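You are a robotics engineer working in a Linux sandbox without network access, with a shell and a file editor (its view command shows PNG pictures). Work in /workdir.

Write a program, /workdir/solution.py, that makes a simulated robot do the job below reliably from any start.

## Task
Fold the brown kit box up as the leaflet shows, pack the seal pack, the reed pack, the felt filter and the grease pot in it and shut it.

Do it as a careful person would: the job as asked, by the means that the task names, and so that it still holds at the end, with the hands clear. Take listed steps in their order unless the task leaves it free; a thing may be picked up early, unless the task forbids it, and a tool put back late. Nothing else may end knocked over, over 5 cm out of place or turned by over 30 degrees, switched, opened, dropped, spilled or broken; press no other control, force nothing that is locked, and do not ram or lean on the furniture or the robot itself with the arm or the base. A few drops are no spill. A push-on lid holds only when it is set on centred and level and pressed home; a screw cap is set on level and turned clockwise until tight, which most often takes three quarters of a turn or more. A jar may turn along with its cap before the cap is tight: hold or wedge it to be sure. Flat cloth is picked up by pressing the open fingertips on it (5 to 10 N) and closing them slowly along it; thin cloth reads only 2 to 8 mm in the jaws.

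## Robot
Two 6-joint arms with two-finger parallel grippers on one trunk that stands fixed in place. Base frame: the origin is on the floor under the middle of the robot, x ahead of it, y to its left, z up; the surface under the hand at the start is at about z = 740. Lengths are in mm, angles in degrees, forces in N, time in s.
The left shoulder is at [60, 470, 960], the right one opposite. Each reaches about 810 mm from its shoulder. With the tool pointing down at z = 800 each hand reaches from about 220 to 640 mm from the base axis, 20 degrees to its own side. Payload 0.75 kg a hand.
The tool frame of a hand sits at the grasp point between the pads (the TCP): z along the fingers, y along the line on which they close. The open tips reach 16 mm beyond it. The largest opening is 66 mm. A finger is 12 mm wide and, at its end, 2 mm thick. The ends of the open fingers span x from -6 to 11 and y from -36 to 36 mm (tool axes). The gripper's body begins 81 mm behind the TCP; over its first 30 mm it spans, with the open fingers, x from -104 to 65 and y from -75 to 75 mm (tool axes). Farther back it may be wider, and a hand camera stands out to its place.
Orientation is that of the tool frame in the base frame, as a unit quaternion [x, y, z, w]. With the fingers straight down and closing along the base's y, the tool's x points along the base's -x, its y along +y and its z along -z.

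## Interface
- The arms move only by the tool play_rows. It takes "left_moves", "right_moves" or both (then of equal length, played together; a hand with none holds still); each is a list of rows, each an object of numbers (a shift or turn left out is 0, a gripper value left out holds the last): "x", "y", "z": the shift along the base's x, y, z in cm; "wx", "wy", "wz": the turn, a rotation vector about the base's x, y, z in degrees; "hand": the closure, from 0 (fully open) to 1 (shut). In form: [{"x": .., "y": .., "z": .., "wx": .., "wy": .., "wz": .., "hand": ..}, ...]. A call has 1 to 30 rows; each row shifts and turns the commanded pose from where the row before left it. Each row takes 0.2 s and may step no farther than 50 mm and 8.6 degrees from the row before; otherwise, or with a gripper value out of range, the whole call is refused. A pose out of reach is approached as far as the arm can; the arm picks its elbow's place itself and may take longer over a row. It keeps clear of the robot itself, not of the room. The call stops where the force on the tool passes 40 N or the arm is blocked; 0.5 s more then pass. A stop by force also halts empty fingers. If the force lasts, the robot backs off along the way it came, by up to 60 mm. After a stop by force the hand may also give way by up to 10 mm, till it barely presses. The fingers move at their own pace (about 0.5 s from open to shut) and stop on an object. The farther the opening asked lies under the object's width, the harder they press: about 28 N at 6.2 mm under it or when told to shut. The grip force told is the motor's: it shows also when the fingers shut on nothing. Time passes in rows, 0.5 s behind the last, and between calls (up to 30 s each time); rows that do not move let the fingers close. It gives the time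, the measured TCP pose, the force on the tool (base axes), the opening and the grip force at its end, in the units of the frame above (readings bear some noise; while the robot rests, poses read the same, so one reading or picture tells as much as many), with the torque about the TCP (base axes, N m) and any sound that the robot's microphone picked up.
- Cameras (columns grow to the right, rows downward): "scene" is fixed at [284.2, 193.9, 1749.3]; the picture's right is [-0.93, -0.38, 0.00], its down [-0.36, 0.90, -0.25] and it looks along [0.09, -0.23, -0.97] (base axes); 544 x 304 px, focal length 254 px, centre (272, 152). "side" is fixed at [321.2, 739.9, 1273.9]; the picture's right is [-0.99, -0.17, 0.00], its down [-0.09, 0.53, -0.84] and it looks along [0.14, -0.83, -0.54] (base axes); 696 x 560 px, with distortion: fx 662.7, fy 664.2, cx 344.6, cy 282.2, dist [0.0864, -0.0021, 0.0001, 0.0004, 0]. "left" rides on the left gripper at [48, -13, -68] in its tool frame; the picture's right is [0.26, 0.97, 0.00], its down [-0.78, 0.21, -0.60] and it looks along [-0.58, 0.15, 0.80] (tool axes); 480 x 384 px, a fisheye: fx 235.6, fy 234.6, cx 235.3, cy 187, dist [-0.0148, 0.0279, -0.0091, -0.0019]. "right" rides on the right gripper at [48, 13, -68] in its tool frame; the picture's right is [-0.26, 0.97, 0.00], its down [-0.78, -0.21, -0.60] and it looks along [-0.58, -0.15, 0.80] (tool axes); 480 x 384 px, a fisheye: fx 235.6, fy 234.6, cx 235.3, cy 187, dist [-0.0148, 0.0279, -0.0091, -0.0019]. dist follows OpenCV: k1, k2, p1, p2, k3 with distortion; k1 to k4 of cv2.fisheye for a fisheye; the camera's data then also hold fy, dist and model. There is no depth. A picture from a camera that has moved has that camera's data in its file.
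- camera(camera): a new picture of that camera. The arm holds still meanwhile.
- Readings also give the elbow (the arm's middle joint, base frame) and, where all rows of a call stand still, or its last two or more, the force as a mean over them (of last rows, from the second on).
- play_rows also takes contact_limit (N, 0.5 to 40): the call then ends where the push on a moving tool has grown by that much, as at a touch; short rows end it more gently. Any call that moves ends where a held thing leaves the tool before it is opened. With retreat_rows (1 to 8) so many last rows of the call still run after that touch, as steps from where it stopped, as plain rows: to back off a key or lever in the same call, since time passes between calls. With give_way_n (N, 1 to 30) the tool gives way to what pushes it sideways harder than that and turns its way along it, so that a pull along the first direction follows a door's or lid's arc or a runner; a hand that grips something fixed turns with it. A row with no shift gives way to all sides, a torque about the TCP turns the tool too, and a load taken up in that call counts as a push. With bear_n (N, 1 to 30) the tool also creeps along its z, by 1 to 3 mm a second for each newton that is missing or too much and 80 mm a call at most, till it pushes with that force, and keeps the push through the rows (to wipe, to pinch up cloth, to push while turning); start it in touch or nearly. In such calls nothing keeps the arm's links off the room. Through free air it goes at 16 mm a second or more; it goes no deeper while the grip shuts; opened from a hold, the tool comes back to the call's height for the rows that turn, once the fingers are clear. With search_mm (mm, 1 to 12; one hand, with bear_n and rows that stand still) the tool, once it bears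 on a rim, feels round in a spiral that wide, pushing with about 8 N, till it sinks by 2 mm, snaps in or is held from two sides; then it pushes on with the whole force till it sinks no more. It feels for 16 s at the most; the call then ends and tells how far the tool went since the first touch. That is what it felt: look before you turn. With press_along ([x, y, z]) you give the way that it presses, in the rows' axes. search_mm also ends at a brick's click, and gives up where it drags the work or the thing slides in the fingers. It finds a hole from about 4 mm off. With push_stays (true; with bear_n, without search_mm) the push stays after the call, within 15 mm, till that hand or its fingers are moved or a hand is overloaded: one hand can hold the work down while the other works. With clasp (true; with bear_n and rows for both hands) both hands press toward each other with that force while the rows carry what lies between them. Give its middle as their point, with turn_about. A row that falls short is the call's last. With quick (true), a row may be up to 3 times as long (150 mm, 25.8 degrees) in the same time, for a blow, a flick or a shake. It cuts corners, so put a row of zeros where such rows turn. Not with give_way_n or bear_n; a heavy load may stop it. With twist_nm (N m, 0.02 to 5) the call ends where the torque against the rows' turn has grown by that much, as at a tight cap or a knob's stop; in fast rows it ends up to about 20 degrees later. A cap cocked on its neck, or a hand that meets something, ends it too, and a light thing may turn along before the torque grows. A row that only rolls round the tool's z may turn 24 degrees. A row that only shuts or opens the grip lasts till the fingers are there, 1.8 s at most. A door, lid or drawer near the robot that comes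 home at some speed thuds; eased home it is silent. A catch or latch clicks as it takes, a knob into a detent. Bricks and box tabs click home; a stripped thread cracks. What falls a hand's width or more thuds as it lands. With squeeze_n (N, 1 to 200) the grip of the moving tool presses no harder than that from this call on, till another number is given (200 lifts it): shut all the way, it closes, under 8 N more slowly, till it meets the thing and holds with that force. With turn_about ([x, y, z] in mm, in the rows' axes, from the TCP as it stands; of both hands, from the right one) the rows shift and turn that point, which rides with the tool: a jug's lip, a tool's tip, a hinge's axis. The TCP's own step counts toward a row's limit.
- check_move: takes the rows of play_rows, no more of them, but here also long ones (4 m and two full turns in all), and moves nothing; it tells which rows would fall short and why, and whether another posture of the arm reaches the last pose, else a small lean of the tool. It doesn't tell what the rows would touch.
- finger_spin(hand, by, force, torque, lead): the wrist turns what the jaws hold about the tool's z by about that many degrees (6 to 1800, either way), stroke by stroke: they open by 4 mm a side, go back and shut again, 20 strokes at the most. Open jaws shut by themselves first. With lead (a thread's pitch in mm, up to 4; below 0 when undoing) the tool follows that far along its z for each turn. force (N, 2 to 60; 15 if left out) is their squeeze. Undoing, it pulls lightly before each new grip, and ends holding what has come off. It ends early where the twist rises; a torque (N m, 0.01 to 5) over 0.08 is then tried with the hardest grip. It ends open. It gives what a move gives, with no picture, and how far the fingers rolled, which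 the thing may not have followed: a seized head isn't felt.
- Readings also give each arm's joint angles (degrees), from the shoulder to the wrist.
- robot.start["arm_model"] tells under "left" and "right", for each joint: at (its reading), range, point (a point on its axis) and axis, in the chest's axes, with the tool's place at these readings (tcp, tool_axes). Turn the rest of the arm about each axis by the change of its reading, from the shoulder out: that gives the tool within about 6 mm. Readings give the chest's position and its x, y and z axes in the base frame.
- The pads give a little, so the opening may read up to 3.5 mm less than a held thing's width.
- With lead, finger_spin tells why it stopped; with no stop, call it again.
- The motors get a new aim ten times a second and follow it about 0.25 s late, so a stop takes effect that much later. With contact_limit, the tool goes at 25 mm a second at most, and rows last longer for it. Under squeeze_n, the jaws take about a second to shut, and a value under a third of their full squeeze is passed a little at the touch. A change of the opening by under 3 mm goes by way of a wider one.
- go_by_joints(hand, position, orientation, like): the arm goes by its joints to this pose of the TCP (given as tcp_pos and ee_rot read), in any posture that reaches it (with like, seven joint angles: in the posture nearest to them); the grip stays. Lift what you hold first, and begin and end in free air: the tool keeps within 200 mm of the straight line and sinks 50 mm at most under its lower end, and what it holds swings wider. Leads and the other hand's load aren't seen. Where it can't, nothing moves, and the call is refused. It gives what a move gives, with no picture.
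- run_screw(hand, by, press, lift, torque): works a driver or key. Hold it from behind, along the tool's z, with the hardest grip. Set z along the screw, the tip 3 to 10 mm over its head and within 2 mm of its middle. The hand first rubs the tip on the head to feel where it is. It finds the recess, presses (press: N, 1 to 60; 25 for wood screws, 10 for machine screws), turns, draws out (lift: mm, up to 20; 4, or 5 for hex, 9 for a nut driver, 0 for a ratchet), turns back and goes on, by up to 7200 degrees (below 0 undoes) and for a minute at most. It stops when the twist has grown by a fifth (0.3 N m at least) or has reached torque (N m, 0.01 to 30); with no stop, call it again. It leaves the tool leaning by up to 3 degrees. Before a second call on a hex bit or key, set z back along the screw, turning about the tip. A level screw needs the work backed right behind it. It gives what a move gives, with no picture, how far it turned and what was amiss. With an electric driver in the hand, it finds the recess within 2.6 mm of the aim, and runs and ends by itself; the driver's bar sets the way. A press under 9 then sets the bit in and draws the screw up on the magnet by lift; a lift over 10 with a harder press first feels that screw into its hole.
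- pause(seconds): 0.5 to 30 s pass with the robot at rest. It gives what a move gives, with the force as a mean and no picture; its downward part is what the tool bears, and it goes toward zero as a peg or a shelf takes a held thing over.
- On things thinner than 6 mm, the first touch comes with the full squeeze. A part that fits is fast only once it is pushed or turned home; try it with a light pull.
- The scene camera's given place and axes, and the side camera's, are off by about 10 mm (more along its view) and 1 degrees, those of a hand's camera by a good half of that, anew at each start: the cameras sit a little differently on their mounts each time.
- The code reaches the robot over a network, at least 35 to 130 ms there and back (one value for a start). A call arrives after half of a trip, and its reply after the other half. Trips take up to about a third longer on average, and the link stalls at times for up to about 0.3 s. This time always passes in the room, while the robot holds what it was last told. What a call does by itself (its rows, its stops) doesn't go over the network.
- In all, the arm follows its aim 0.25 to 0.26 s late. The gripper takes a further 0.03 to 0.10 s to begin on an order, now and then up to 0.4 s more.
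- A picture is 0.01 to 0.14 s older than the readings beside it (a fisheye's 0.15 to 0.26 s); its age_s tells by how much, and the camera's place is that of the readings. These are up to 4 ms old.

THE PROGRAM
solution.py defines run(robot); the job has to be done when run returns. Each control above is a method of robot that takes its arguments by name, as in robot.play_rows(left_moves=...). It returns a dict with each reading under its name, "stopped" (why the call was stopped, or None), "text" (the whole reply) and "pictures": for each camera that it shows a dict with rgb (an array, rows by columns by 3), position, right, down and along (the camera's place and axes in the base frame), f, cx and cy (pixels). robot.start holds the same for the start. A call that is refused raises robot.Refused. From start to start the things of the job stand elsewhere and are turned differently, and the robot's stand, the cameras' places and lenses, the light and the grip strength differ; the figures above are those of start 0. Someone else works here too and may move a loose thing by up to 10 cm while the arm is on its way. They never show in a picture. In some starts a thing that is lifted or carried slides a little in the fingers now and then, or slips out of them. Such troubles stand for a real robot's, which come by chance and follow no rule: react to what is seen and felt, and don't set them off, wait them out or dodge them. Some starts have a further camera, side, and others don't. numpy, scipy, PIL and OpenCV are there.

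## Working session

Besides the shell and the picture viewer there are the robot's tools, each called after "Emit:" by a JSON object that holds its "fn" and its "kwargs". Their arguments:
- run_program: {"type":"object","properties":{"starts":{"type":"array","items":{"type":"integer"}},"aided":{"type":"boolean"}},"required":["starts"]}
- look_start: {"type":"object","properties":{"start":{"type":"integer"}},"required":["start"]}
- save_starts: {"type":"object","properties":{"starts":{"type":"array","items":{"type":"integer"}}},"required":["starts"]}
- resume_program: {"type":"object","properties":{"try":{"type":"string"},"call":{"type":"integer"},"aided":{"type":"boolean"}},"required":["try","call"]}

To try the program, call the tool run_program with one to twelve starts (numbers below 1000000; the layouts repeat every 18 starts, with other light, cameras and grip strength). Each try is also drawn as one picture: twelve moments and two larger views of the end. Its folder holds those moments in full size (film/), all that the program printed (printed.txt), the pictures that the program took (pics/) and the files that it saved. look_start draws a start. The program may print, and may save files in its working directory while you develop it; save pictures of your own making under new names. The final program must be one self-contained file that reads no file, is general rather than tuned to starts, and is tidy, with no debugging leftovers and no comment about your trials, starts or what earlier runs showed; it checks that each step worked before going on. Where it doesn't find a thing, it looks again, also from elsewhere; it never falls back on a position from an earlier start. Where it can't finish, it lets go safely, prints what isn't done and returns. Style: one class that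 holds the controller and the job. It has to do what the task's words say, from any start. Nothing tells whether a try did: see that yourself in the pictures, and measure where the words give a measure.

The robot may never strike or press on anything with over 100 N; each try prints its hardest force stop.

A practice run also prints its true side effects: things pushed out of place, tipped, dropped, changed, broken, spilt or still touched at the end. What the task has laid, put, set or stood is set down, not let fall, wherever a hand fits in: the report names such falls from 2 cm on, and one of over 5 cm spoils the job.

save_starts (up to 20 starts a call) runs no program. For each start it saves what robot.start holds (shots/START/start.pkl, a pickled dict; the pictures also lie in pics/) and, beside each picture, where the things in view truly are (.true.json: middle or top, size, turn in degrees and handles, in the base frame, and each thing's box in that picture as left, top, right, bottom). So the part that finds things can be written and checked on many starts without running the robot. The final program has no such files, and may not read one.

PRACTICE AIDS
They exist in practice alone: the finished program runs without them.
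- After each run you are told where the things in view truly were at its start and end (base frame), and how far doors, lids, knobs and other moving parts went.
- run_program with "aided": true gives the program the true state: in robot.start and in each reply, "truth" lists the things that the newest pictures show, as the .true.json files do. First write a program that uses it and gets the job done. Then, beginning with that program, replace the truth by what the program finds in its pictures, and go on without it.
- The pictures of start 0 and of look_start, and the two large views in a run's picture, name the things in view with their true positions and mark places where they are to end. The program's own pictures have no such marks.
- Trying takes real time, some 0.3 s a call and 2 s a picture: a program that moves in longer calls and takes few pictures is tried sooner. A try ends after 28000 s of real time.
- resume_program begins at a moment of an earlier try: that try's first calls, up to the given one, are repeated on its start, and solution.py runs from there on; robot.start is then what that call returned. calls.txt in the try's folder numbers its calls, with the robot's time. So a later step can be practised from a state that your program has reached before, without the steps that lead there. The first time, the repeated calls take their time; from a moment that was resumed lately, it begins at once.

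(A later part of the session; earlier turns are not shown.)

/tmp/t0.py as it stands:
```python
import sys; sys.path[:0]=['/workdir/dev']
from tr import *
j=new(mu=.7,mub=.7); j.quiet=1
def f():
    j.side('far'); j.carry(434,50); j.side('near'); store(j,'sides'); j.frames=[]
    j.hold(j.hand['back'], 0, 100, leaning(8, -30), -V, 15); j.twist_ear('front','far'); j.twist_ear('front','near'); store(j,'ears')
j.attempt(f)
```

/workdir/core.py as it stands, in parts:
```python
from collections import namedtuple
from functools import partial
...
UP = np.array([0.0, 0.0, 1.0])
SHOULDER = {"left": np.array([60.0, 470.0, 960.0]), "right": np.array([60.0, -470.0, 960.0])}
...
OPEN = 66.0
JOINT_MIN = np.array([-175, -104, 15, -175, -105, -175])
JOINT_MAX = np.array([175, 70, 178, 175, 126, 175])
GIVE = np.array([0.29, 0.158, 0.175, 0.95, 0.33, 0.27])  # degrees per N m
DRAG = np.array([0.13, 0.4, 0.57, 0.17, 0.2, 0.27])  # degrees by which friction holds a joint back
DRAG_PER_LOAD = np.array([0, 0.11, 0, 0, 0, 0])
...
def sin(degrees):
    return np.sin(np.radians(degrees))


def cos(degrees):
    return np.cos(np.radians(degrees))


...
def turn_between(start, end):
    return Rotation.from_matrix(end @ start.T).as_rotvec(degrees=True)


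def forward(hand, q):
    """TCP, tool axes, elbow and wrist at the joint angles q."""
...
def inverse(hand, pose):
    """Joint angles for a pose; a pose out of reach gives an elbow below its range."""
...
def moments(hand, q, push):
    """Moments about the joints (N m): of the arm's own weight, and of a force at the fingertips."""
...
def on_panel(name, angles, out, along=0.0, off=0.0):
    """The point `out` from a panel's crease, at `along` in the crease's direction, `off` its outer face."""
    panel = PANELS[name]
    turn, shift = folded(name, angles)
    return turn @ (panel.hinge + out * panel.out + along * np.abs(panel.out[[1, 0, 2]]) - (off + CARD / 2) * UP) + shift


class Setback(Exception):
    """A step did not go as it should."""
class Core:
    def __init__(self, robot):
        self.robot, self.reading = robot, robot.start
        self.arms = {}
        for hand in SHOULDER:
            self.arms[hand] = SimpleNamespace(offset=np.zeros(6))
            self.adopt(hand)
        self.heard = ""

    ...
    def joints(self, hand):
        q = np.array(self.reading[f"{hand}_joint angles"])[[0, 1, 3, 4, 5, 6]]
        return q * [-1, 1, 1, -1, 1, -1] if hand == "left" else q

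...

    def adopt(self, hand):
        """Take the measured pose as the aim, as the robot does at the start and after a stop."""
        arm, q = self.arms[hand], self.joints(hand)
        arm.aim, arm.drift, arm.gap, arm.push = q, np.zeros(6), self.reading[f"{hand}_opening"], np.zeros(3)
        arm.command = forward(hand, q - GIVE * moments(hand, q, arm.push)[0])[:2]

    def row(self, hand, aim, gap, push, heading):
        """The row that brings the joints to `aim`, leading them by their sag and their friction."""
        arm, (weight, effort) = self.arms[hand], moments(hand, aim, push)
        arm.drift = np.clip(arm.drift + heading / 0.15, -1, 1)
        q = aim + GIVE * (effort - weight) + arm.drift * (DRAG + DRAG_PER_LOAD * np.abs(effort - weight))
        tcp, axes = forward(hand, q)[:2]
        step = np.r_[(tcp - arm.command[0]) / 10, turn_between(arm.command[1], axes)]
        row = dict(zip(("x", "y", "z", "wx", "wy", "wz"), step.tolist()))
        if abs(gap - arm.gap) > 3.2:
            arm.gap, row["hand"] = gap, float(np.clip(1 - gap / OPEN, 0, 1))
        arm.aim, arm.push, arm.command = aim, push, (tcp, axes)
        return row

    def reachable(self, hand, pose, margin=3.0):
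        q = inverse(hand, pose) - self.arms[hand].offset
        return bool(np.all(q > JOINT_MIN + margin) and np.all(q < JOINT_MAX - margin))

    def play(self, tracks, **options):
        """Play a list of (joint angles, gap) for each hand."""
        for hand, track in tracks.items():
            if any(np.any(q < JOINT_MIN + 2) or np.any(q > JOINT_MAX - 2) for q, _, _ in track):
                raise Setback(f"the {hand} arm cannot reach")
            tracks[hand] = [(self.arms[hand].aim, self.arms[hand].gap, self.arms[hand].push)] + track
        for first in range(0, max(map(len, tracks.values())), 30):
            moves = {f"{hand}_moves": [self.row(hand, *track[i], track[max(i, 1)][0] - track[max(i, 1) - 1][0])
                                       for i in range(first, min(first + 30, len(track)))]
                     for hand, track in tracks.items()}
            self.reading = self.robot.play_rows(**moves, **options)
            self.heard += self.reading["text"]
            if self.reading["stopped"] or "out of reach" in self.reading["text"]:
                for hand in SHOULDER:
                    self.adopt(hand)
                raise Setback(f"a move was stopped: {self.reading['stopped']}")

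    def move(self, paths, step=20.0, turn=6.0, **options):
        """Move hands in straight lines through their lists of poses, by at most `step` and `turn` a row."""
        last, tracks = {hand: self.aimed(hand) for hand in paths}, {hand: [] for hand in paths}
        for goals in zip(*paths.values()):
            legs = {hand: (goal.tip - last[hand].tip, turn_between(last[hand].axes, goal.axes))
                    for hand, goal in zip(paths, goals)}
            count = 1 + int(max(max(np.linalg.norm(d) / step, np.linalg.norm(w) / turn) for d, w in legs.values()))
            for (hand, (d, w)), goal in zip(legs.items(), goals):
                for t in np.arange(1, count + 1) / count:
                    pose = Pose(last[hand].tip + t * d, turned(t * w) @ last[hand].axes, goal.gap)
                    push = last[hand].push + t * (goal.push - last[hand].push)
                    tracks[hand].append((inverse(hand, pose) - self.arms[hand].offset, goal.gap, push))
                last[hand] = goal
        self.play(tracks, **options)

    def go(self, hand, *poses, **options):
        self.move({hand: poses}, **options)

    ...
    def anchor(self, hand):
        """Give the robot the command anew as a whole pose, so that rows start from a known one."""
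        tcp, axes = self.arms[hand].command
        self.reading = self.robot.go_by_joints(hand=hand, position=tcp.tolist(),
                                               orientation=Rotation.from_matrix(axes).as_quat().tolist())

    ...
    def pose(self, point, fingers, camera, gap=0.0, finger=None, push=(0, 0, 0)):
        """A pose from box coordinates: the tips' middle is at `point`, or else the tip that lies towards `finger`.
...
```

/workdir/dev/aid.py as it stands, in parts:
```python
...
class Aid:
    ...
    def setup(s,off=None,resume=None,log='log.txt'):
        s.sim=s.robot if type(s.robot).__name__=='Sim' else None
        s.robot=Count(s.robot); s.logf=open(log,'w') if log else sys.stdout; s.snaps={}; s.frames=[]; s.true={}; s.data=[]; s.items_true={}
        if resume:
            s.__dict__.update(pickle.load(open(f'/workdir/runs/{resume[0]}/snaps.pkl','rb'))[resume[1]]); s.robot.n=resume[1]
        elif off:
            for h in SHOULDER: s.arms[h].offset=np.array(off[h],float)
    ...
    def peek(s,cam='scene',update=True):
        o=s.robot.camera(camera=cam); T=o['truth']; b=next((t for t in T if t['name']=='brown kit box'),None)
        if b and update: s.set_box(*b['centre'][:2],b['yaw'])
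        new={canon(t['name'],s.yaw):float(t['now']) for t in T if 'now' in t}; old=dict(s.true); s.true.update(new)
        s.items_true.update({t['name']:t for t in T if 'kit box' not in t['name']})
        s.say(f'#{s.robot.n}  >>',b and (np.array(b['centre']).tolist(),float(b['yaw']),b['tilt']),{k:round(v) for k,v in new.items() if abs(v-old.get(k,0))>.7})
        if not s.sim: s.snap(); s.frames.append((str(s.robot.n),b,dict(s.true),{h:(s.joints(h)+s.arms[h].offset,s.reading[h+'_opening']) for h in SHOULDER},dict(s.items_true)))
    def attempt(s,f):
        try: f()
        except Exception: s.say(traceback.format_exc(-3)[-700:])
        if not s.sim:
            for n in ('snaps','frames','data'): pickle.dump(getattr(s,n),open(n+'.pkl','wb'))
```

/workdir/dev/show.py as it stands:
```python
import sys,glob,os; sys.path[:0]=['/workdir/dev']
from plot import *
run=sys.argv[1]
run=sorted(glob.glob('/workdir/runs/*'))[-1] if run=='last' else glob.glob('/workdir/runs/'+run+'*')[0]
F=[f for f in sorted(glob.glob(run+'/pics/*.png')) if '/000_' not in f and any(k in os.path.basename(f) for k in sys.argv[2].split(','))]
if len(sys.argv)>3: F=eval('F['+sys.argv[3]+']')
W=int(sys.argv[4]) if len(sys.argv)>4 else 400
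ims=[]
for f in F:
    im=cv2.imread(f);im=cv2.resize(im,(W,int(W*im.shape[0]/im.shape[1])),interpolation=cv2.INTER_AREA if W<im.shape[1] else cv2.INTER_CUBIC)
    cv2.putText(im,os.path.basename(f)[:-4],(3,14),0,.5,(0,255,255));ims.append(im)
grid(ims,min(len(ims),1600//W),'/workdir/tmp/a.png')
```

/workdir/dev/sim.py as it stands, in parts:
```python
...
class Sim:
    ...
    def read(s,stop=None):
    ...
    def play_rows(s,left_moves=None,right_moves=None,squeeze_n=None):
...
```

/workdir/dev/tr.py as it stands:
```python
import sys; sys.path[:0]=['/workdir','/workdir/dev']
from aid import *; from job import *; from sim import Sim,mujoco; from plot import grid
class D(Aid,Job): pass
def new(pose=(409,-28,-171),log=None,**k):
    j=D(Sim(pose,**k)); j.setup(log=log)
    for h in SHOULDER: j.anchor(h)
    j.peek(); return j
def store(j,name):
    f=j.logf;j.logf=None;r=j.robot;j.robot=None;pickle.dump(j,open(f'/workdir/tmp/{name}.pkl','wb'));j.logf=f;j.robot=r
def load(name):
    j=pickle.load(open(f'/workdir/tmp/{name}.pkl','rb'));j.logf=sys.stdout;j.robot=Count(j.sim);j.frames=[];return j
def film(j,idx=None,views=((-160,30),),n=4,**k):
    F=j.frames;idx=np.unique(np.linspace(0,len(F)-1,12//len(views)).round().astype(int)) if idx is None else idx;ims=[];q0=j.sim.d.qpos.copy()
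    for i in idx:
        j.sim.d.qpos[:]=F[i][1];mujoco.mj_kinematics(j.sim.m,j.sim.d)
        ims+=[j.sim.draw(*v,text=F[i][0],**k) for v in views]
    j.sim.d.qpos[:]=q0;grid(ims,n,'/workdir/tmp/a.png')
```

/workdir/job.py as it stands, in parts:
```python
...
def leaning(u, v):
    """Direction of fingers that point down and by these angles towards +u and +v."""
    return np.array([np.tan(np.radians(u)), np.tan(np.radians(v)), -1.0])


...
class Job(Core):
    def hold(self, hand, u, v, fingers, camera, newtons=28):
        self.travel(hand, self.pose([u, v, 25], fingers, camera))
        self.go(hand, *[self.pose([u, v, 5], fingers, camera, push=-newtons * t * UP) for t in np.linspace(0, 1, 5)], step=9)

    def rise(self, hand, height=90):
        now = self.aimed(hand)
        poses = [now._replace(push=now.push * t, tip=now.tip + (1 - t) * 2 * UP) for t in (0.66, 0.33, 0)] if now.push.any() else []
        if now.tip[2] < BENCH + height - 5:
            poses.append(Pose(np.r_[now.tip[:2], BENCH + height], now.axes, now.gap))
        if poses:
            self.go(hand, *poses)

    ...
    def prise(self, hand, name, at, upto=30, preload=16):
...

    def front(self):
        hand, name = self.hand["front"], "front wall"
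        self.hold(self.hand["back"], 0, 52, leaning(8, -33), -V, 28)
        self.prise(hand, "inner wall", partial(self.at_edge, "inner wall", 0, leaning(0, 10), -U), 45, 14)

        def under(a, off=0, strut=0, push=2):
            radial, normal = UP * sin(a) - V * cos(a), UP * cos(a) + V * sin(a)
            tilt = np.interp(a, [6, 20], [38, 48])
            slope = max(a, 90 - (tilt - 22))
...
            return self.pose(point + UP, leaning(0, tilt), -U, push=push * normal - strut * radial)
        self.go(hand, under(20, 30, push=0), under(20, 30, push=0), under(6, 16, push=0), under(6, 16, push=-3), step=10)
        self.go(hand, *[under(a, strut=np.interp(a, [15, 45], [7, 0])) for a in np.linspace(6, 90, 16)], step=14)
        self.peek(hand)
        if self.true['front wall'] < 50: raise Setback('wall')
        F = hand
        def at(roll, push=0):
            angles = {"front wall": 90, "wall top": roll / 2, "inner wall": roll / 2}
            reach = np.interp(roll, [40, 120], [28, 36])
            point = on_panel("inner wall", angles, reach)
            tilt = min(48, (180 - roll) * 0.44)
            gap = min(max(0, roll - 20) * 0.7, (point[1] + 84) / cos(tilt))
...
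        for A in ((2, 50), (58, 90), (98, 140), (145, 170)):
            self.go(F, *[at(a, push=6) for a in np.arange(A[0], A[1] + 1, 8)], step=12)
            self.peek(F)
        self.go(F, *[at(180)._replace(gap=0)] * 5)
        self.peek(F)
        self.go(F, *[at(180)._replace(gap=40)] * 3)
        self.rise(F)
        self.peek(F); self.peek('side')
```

```bash
cd /workdir && sed -i 's/mu=.7,mub=.7/mu=.3,mub=.9/' /tmp/t0.py && python3 /tmp/t0.py | tail -3; cat > /tmp/t.py <<'E'
import sys; sys.path[:0]=['/workdir/dev']
from tr import *; from sim import NAMES
j=load('ears')
for n in ('right side','left side'): j.sim.rest[NAMES.index(n)]=79
def f():
    j.front(); store(j,'front')
j.attempt(f); film(j)
E
python3 /tmp/t.py | cut -c1-220; python3 dev/show.py last left -7: 400
```

```text
#63  >> ([441.5, 47.8, 741.5], -179.5, 0) {'far side': 83, 'far front ear': 83}
#67  >> ([441.5, 47.7, 741.5], -179.4, 0) {'near side': 85, 'near front ear': 140}
#70  >> ([441.4, 47.7, 741.5], -179.4, 0) {'near side': 84, 'near front ear': 83}
#10  >> ([441.8, 47.1, 741.4], -179.5, 0) {'near side': 79, 'far side': 79, 'wall top': 31, 'inner wall': 8}
#12  >> ([441.9, 47.0, 741.4], -179.5, 0) {'wall top': 12, 'inner wall': 0}
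#15  >> ([441.9, 46.9, 741.4], -179.6, 0) {'near front ear': 86, 'far front ear': 86, 'front wall': 76, 'wall top': 26, 'inner wall': 5}
#17  >> ([441.9, 46.9, 741.4], -179.5, 0) {'near front ear': 101, 'far front ear': 101, 'front wall': 92, 'wall top': 33, 'inner wall': 6}
  range left [-30.2  34.9  97.5 -73.   39.3  15.5] [-27.4  37.2 100.7 -59.9  43.9  28.4]
  ** ["the force on the tool passed its limit {'left': array([-9.8, -0.4, 44.7]), 'right': array([ 0.1,  0.3, 30.8])}"]
Traceback (most recent call last):
  File "/workdir/core.py", line 238, in move
    self.play(tracks, **options)
    ~~~~~~~~~^^^^^^^^^^^^^^^^^^^
  File "/workdir/dev/aid.py", line 31, in play
    try: super().play(tracks,**o)
         ~~~~~~~~~~~~^^^^^^^^^^^^
  File "/workdir/core.py", line 223, in play
    raise Setback(f"a move was stopped: {self.reading['stopped']}")
core.Setback: a move was stopped: the force on the tool passed its limit {'left': array([-9.8, -0.4, 44.7]), 'right': array([ 0.1,  0.3, 30.8])}
```

View /workdir/tmp/a.png

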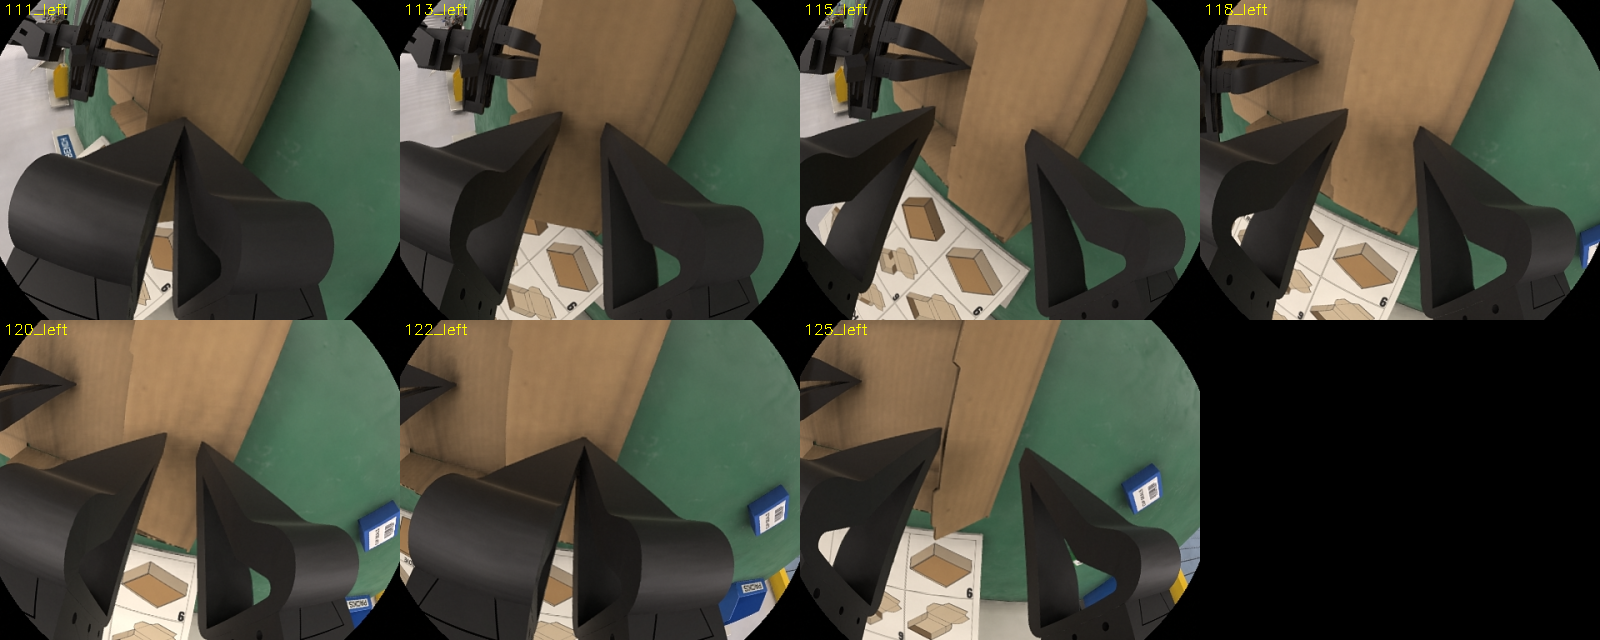

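```bash
cd /workdir && python3 - <<'E'
s=open('job.py').read()
s=s[:s.index("    def front")]+'''    def front(self):
        hand, name = self.hand["front"], "front wall"
        self.hold(self.hand["back"], 0, 52, leaning(8, -33), -V, 28)
        self.prise(hand, "inner wall", partial(self.at_edge, "inner wall", 0, leaning(0, 10), -U), 45, 14)

        def under(a, off=0, strut=0, push=2):
            radial, normal = UP * sin(a) - V * cos(a), UP * cos(a) + V * sin(a)
            tilt = np.interp(a, [6, 20], [38, 48])
            slope = max(a, 90 - (tilt - 22))
            point = on_panel(name, {name: a}, 111) - (off + 2) * V - np.interp(a, [30, 75], [11, 24]) * (UP * sin(slope) - V * cos(slope))
            return self.pose(point + UP, leaning(0, tilt), -U, push=push * normal - strut * radial)
        self.go(hand, under(20, 30, push=0), under(20, 30, push=0), under(6, 16, push=0), under(6, 16, push=-3), step=10)
        self.go(hand, *[under(a, strut=np.interp(a, [15, 45], [7, 0])) for a in np.linspace(6, 90, 16)], step=14)
        self.peek(hand)
        if self.true['front wall'] < 50: raise Setback('wall')
        F = hand
        def at(roll, push=5, gap=OPEN):
            angles = {"front wall": 90, "wall top": min(90, 0.85 * roll), "inner wall": roll - min(90, 0.85 * roll)}
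            reach = np.interp(roll, [40, 120], [30, 34])
            point = on_panel("inner wall", angles, reach)
            tilt = min(48, (180 - roll) * 0.44)
            if roll > 80:
                gap = min(gap, (point[1] + 84 + max(0, 120 - roll) / 4) / cos(tilt))
            return self.pose(point, leaning(0, tilt), -U, gap, V, push * (on_panel("inner wall", angles, reach, 0, - 1) - point))
        self.go(F, *[at(0, 2, gap) for gap in np.linspace(0, OPEN, 12)])
        self.peek(F)
        for A in ((2, 50), (58, 90), (98, 140), (145, 170)):
            self.go(F, *[at(a) for a in np.arange(A[0], A[1] + 1, 8)], step=12)
            self.peek(F)
        self.go(F, *[at(180, 0)._replace(gap=0)] * 5)
        self.peek(F)
        self.go(F, *[at(180, 0)._replace(gap=40)] * 3)
        self.rise(F)
        self.peek(F); self.peek('side')
'''
open('job.py','w').write(s)
E
python3 /tmp/t.py | cut -c1-220
```

```text
#10  >> ([441.8, 47.1, 741.4], -179.5, 0) {'near side': 79, 'far side': 79, 'wall top': 31, 'inner wall': 8}
#12  >> ([441.9, 47.0, 741.4], -179.5, 0) {'wall top': 12, 'inner wall': 0}
#15  >> ([441.9, 46.9, 741.4], -179.6, 0) {'near front ear': 86, 'far front ear': 86, 'front wall': 76, 'wall top': 26, 'inner wall': 5}
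#17  >> ([441.9, 46.9, 741.4], -179.5, 0) {'near front ear': 87, 'far front ear': 87, 'front wall': 79, 'wall top': 23, 'inner wall': 4}
#19  >> ([441.9, 46.8, 741.4], -179.5, 0) {'near front ear': 100, 'far front ear': 100, 'front wall': 92, 'wall top': 37, 'inner wall': 7}
#21  >> ([441.9, 46.8, 741.4], -179.5, 0) {'near side': 86, 'near front ear': 110, 'far side': 86, 'far front ear': 110, 'wall top': 74, 'inner wall': 9}
#23  >> ([442.0, 46.8, 741.4], -179.6, 0) {'near side': 90, 'near front ear': 90, 'far side': 90, 'far front ear': 90, 'front wall': 90, 'wall top': 95, 'inner wall': 37}
#25  >> ([442.0, 46.9, 741.4], -179.6, 0) {'front wall': 89, 'wall top': 94, 'inner wall': 71}
  ** ['a click']
#27  >> ([442.0, 46.9, 741.4], -179.6, 0) {'front wall': 90, 'wall top': 90, 'inner wall': 90}
#30  >> ([442.0, 46.9, 741.4], -179.6, 0) {}
#31  >> ([442.0, 46.9, 741.4], -179.6, 0) {}
```

Emit:
{"fn": "resume_program", "kwargs": {"try": "027_start12", "call": 71, "aided": true}}

```text
start 12: the program ran to its end; ended at 246 s after 22 calls; force stops 0; side effects: kit box is still touched; kit box front is still touched; kit box inner is still touched; picture: runs/034_start12/film.png
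truly, at the start (base frame, mm): brown kit box middle [409.0, -28.0, 741.0], turned -171.0 degrees; seal pack middle [495.0, 354.0, 750.0], turned -125.0 degrees; brown kit box inside top [409.0, -30.0, 743.0], turned -171.0 degrees; reed pack middle [653.0, 356.0, 749.0], turned -38.0 degrees; felt filter middle [459.0, -431.0, 750.0], turned 19.0 degrees; grease pot middle [387.0, -447.0, 750.0], turned -8.0 degrees; brown kit box inner wall middle [383.0, 137.0, 741.0], turned to -0.0 degrees (shut 90.0, open 0.0); brown kit box wall top middle [388.0, 108.0, 741.0], turned to -0.0 degrees (shut 90.0, open 0.0); brown kit box front wall middle [392.0, 79.0, 741.0], turned to -0.0 degrees (shut 90.0, open 0.0); brown kit box right front ear middle [276.0, 59.0, 741.0], turned to -0.0 degrees (shut 90.0, open 0.0); brown kit box right back ear middle [309.0, -153.0, 741.0], turned to 0.0 degrees (shut 90.0, open 0.0); brown kit box right side middle [292.0, -47.0, 741.0], turned to 0.0 degrees (shut 90.0, open 0.0); brown kit box left front ear middle [509.0, 96.0, 741.0], turned to -0.0 degrees (shut 90.0, open 0.0); brown kit box right lid wing middle [337.0, -257.0, 741.0], turned to 0.0 degrees (shut 90.0, open 0.0); brown kit box back wall middle [426.0, -135.0, 741.0], turned to -0.0 degrees (shut 90.0, open 0.0); brown kit box lid middle [442.0, -237.0, 741.0], turned to 0.0 degrees (shut 90.0, open 0.0)
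truly, at the end (base frame, mm): brown kit box middle [450.0, 47.0, 741.0], turned 180.0 degrees; seal pack middle [495.0, 354.0, 750.0], turned -125.0 degrees; brown kit box inside top [450.0, 45.0, 743.0], turned 180.0 degrees; reed pack middle [653.0, 356.0, 749.0], turned -38.0 degrees; felt filter middle [459.0, -431.0, 750.0], turned 19.0 degrees; grease pot middle [387.0, -447.0, 750.0], turned -8.0 degrees; brown kit box inner wall middle [450.0, 106.0, 782.0], turned to 84.4 degrees (shut 90.0, open 0.0); brown kit box wall top middle [451.0, 128.0, 797.0], turned to 49.0 degrees (shut 90.0, open 0.0); brown kit box front wall middle [451.0, 130.0, 768.0], turned to 87.7 degrees (shut 90.0, open 0.0); brown kit box back wall middle [450.0, -61.0, 742.0], turned to 0.3 degrees (shut 90.0, open 0.0); brown kit box left front ear middle [515.0, 125.0, 770.0], turned to 89.3 degrees (shut 90.0, open 0.0); brown kit box right front ear middle [386.0, 126.0, 770.0], turned to 89.3 degrees (shut 90.0, open 0.0); brown kit box right back ear middle [356.0, -60.0, 768.0], turned to -0.4 degrees (shut 90.0, open 0.0); brown kit box left back ear middle [544.0, -61.0, 768.0], turned to -1.0 degrees (shut 90.0, open 0.0); brown kit box right side middle [356.0, 47.0, 768.0], turned to 85.2 degrees (shut 90.0, open 0.0); brown kit box left side middle [544.0, 47.0, 768.0], turned to 85.0 degrees (shut 90.0, open 0.0)
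truly, parts that move: brown kit box inner wall turns from 90 (shut) to 0 (open) degrees: -0 at the start, -0.6 to 84.4 on the way, 84.4 at the end; brown kit box wall top turns from 90 (shut) to 0 (open) degrees: -0 at the start, -0 to 57.1 on the way, 49 at the end; brown kit box front wall turns from 90 (shut) to 0 (open) degrees: -0 at the start, -0 to 92.5 on the way, 87.7 at the end; brown kit box right front ear turns from 90 (shut) to 0 (open) degrees: -0 at the start, -0 to 106 on the way, 89.3 at the end; brown kit box right back ear turns from 90 (shut) to 0 (open) degrees: 0 at the start, -0.5 to 0 on the way, -0.4 at the end; brown kit box right side turns from 90 (shut) to 0 (open) degrees: 0 at the start, 0 to 85.2 on the way, 85.2 at the end; brown kit box left front ear turns from 90 (shut) to 0 (open) degrees: -0 at the start, -0 to 106.4 on the way, 89.3 at the end; brown kit box right lid wing turns from 90 (shut) to 0 (open) degrees: 0 at the start, 0 to 0 on the way, 0 at the end
```

```bash
cd /workdir && ./L | grep -v -e travel -e ' rise:' -e engage | tail -n +7
```

```text
#85 236s front:114 F [  2. -84.  88.] e [ 2.4  1.4 -1.6] f [-8. -7.  4.] g0
#86  >> ([450.0, 47.0, 741.0], 180.0, 0) {'inner wall': 8, 'wall top': 24, 'front wall': 77, 'near front ear': 87}
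#87 240s front:126 F [   1. -102.   66.] e [ 0.8  3.5 -0.7] f [2. 0. 4.] g66
#88  >> ([450.0, 47.0, 741.0], 180.0, 0) {'inner wall': 4, 'wall top': 18, 'front wall': 83, 'far front ear': 88, 'near front ear': 88}
#89 242s front:129 F [ -0. -74.  56.] e [-0.4  3.  -0. ] f [-8. -6.  8.] g66
#90  >> ([450.0, 47.0, 741.0], 180.0, 0) {'wall top': 32, 'inner wall': 11, 'front wall': 92, 'far front ear': 99, 'near front ear': 102}
#91 244s front:129 F [  1. -66.  42.] e [0.7 1.3 4.2] f [-4. -5.  4.] g66
#92  >> ([450.0, 47.0, 741.0], 180.0, 0) {'wall top': 57, 'inner wall': 16, 'far front ear': 106, 'near front ear': 106, 'far side': 81}
  range left [-39.   38.7  84.9 -52.7  37.7 -21.7] [-31.9  40.9  95.9 -14.5  43.   17. ]
#93 246s front:129 F [  4. -67.  27.] e [0. 0. 0.] f [5. 5. 2.] g35
  ** ['stopped in row 7 (left hand): the held thing left the tool; the commanded pose is now the measured one']
Traceback (most recent call last):
  File "/workdir/core.py", line 238, in move
    self.play(tracks, **options)
    ~~~~~~~~~^^^^^^^^^^^^^^^^^^^
  File "/workdir/dev/aid.py", line 31, in play
    try: super().play(tracks,**o)
         ~~~~~~~~~~~~^^^^^^^^^^^^
  File "/workdir/core.py", line 223, in play
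    raise Setback(f"a move was stopped: {self.reading['stopped']}")
core.Setback: a move was stopped: stopped in row 7 (left hand): the held thing left the tool; the commanded pose is now the measured one
```

```bash
cd /workdir && python3 - <<'E'
s=open('core.py').read()
a=s.index("    def adopt(");b=s.index("    def move(")
s=s[:a]+'''    def adopt(self, hand):
        """Take the measured pose as the aim, as the robot does at the start and after a stop."""
        arm, q = self.arms[hand], self.joints(hand)
        arm.aim, arm.drift, arm.gap, arm.push = q, np.zeros(6), self.reading[f"{hand}_opening"], np.zeros(3)
        arm.command = self.resting_command(hand)

    def resting_command(self, hand):
        q = self.joints(hand)
        return (*forward(hand, q - GIVE * moments(hand, q, np.zeros(3))[0])[:2], self.reading[f"{hand}_opening"])

    def command(self, hand, aim, gap, push):
        """The TCP, axes and opening to ask for so that the joints get to `aim` against their sag and friction."""
        arm, (weight, effort) = self.arms[hand], moments(hand, aim, push)
        arm.drift = np.clip(arm.drift + (aim - arm.aim) / 0.15, -1, 1)
        arm.aim, arm.gap, arm.push = aim, gap, push
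        load = effort - weight
        return (*forward(hand, aim + GIVE * load + arm.drift * (DRAG + DRAG_PER_LOAD * np.abs(load)))[:2], gap)

    def reachable(self, hand, pose, margin=3.0):
        q = inverse(hand, pose) - self.arms[hand].offset
        return bool(np.all(q > JOINT_MIN + margin) and np.all(q < JOINT_MAX - margin))

    def rows(self, commands):
        """The rows from the hands' last commands to these, as many as their limits call for."""
        steps = {hand: np.r_[(tcp - self.arms[hand].command[0]) / 10, turn_between(self.arms[hand].command[1], axes)]
                 for hand, (tcp, axes, _) in commands.items()}
        count = 1 + int(max(max(np.linalg.norm(s[:3]) / 4.5, np.linalg.norm(s[3:]) / 8.4) for s in steps.values()))
        rows = {}
        for hand, (tcp, axes, gap) in commands.items():
            arm, row = self.arms[hand], dict(zip(("x", "y", "z", "wx", "wy", "wz"), (steps[hand] / count).tolist()))
            if abs(gap - arm.command[2]) > 3.2 or gap == 0 != arm.command[2]:
                row["hand"] = float(np.clip(1 - gap / OPEN, 0, 1))
            arm.command = tcp, axes, gap if "hand" in row else arm.command[2]
            rows[f"{hand}_moves"] = row
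        return [rows] * count

    def play(self, tracks, **options):
        """Play a list of (joint angles, gap, push) for each hand."""
        for hand, track in tracks.items():
            if any(np.any(q < JOINT_MIN + 2) or np.any(q > JOINT_MAX - 2) for q, _, _ in track):
                raise Setback(f"the {hand} arm cannot reach")
        plan = [{hand: self.command(hand, *step) for hand, step in zip(tracks, steps)} for steps in zip(*tracks.values())]
        while plan:
            idle = {hand: arm.command for hand, arm in self.arms.items()}
            rows, left = [], []
            while plan and len(rows) < 27:
                new = self.rows(plan[0])
                rows, left, plan = rows + new, left + [plan] * len(new), plan[1:]
            self.reading = self.robot.play_rows(**{key: [row[key] for row in rows] for key in rows[0]}, **options)
            self.heard += self.reading["text"]
            stopped = self.reading["stopped"]
            if stopped and "left the tool" in stopped and not self.carrying:
                # card that folds between the fingers is taken for a thing that slips out of them
                row = re.search(r"row (\\d+)", self.reading["text"])
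                plan = [{**idle, **commands} for commands in left[min(int(row[1]), len(left) - 1) if row else -1]]
                for hand, arm in self.arms.items():
                    arm.command = self.resting_command(hand)
            elif stopped or "out of reach" in self.reading["text"]:
                for hand in SHOULDER:
                    self.adopt(hand)
                raise Setback(f"a move was stopped: {stopped}")

'''+s[b:]
s=s.replace('self.heard = ""','self.heard, self.carrying = "", False').replace("from collections","import re\nfrom collections").replace("tcp, axes = self.arms[hand].command\n","tcp, axes, _ = self.arms[hand].command\n")
open('core.py','w').write(s)
s=open('dev/aid.py').read()
s=s.replace("s.robot.n=resume[1]","s.robot.n=resume[1]\n            for a in s.arms.values(): a.command=(*a.command,a.gap)[:3]")
open('dev/aid.py','w').write(s)
E
python3 /tmp/t.py | cut -c1-220 | tail -3
```

```text
                 ~~~~~~~~~~~^^^
IndexError: tuple index out of range
```

Emit:
{"fn": "resume_program", "kwargs": {"try": "027_start12", "call": 71, "aided": true}}

```text
start 12: the program ran to its end; ended at 262 s after 38 calls; force stops 0; side effects: kit box is still touched; picture: runs/035_start12/film.png
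truly, at the start (base frame, mm): brown kit box middle [409.0, -28.0, 741.0], turned -171.0 degrees; seal pack middle [495.0, 354.0, 750.0], turned -125.0 degrees; brown kit box inside top [409.0, -30.0, 743.0], turned -171.0 degrees; reed pack middle [653.0, 356.0, 749.0], turned -38.0 degrees; felt filter middle [459.0, -431.0, 750.0], turned 19.0 degrees; grease pot middle [387.0, -447.0, 750.0], turned -8.0 degrees; brown kit box inner wall middle [383.0, 137.0, 741.0], turned to -0.0 degrees (shut 90.0, open 0.0); brown kit box wall top middle [388.0, 108.0, 741.0], turned to -0.0 degrees (shut 90.0, open 0.0); brown kit box front wall middle [392.0, 79.0, 741.0], turned to -0.0 degrees (shut 90.0, open 0.0); brown kit box right front ear middle [276.0, 59.0, 741.0], turned to -0.0 degrees (shut 90.0, open 0.0); brown kit box right back ear middle [309.0, -153.0, 741.0], turned to 0.0 degrees (shut 90.0, open 0.0); brown kit box right side middle [292.0, -47.0, 741.0], turned to 0.0 degrees (shut 90.0, open 0.0); brown kit box left front ear middle [509.0, 96.0, 741.0], turned to -0.0 degrees (shut 90.0, open 0.0); brown kit box right lid wing middle [337.0, -257.0, 741.0], turned to 0.0 degrees (shut 90.0, open 0.0); brown kit box back wall middle [426.0, -135.0, 741.0], turned to -0.0 degrees (shut 90.0, open 0.0); brown kit box lid middle [442.0, -237.0, 741.0], turned to 0.0 degrees (shut 90.0, open 0.0)
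truly, at the end (base frame, mm): brown kit box middle [450.0, 47.0, 741.0], turned 180.0 degrees; seal pack middle [495.0, 354.0, 750.0], turned -125.0 degrees; brown kit box inside top [450.0, 45.0, 743.0], turned 180.0 degrees; reed pack middle [653.0, 356.0, 749.0], turned -38.0 degrees; felt filter middle [459.0, -431.0, 750.0], turned 19.0 degrees; grease pot middle [387.0, -447.0, 750.0], turned -8.0 degrees; brown kit box inner wall middle [451.0, 142.0, 805.0], turned to 63.8 degrees (shut 90.0, open 0.0); brown kit box back wall middle [450.0, -61.0, 741.0], turned to 0.3 degrees (shut 90.0, open 0.0); brown kit box wall top middle [451.0, 163.0, 786.0], turned to 28.6 degrees (shut 90.0, open 0.0); brown kit box front wall middle [451.0, 145.0, 762.0], turned to 50.9 degrees (shut 90.0, open 0.0); brown kit box left front ear middle [517.0, 127.0, 772.0], turned to 86.0 degrees (shut 90.0, open 0.0); brown kit box right front ear middle [386.0, 129.0, 771.0], turned to 83.6 degrees (shut 90.0, open 0.0); brown kit box right back ear middle [356.0, -60.0, 768.0], turned to -0.4 degrees (shut 90.0, open 0.0); brown kit box left back ear middle [546.0, -61.0, 768.0], turned to -1.0 degrees (shut 90.0, open 0.0); brown kit box right side middle [356.0, 47.0, 768.0], turned to 84.7 degrees (shut 90.0, open 0.0); brown kit box left side middle [546.0, 46.0, 768.0], turned to 81.7 degrees (shut 90.0, open 0.0)
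truly, parts that move: brown kit box inner wall turns from 90 (shut) to 0 (open) degrees: -0 at the start, -0.2 to 121.3 on the way, 63.8 at the end; brown kit box wall top turns from 90 (shut) to 0 (open) degrees: -0 at the start, -0.3 to 58.3 on the way, 28.6 at the end; brown kit box front wall turns from 90 (shut) to 0 (open) degrees: -0 at the start, -0.1 to 92.7 on the way, 50.9 at the end; brown kit box right front ear turns from 90 (shut) to 0 (open) degrees: -0 at the start, -0 to 106.5 on the way, 83.6 at the end; brown kit box right back ear turns from 90 (shut) to 0 (open) degrees: 0 at the start, -0.5 to 0 on the way, -0.4 at the end; brown kit box right side turns from 90 (shut) to 0 (open) degrees: 0 at the start, 0 to 87.6 on the way, 84.7 at the end; brown kit box left front ear turns from 90 (shut) to 0 (open) degrees: -0 at the start, -0 to 106.4 on the way, 86 at the end; brown kit box right lid wing turns from 90 (shut) to 0 (open) degrees: 0 at the start, 0 to 0 on the way, 0 at the end
```

```bash
cd /workdir && ./L | grep -v -e travel -e ' rise:' -e engage | tail -n +11
```

```text
#91 245s front:114 F [  2. -85.  89.] e [ 1.8 -0.4 -0.9] f [-8. -7.  3.] g0
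#92  >> ([450.0, 46.0, 741.0], 180.0, 0) {'inner wall': 8, 'wall top': 20, 'front wall': 77, 'near front ear': 87}
#93 248s front:126 F [   1. -102.   65.] e [ 1.   2.7 -1.5] f [-1. -1.  4.] g66
#94  >> ([450.0, 46.0, 741.0], 180.0, 0) {'inner wall': 5, 'wall top': 16, 'front wall': 83, 'far front ear': 88, 'near front ear': 88}
#95 250s front:129 F [  1. -74.  55.] e [ 0.7  3.1 -1.1] f [-8. -8.  6.] g66
#96  >> ([450.0, 46.0, 741.0], 180.0, 0) {'wall top': 31, 'inner wall': 13, 'front wall': 93, 'far front ear': 102, 'near front ear': 106}
#97 252s front:129 F [  1. -66.  40.] e [0.9 1.3 3.1] f [-5. -5.  5.] g66
#98  >> ([450.0, 46.0, 741.0], 180.0, 0) {'wall top': 54, 'inner wall': 23, 'far front ear': 106, 'far side': 81}
#100 255s front:129 F [  3. -71.  25.] e [ 3.3 -3.   0.4] f [-3. -3.  5.] g35
#101  >> ([450.0, 46.0, 741.0], 180.0, 0) {'wall top': 45, 'inner wall': 92, 'front wall': 88, 'far front ear': 89, 'near front ear': 89, 'near side': 85, 'far side': 85}
#102 257s front:129 F [  3. -73.  24.] e [2.8 2.1 3.7] f [-6. -1.  4.] g21
#103  >> ([450.0, 47.0, 741.0], 180.0, 0) {'inner wall': 109, 'wall top': 47, 'front wall': 89, 'near side': 86, 'far side': 86}
#104 259s front:131 F [  2. -78.  23.] e [2.5 0.8 2.5] f [3. 3. 5.] g8
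#105  >> ([450.0, 47.0, 741.0], 180.0, 0) {'inner wall': 121, 'wall top': 58, 'front wall': 90, 'near side': 88, 'far side': 88}
#106 260s front:133 F [  2. -78.  23.] e [2.3 1.1 2.5] f [-4. -4.  3.] g40
#108  >> ([450.0, 47.0, 741.0], 180.0, 0) {'inner wall': 64, 'wall top': 29, 'front wall': 51, 'far front ear': 86, 'near front ear': 84, 'near side': 85, 'far side': 82}
#109  >> ([450.0, 47.0, 741.0], 180.0, 0) {}
```

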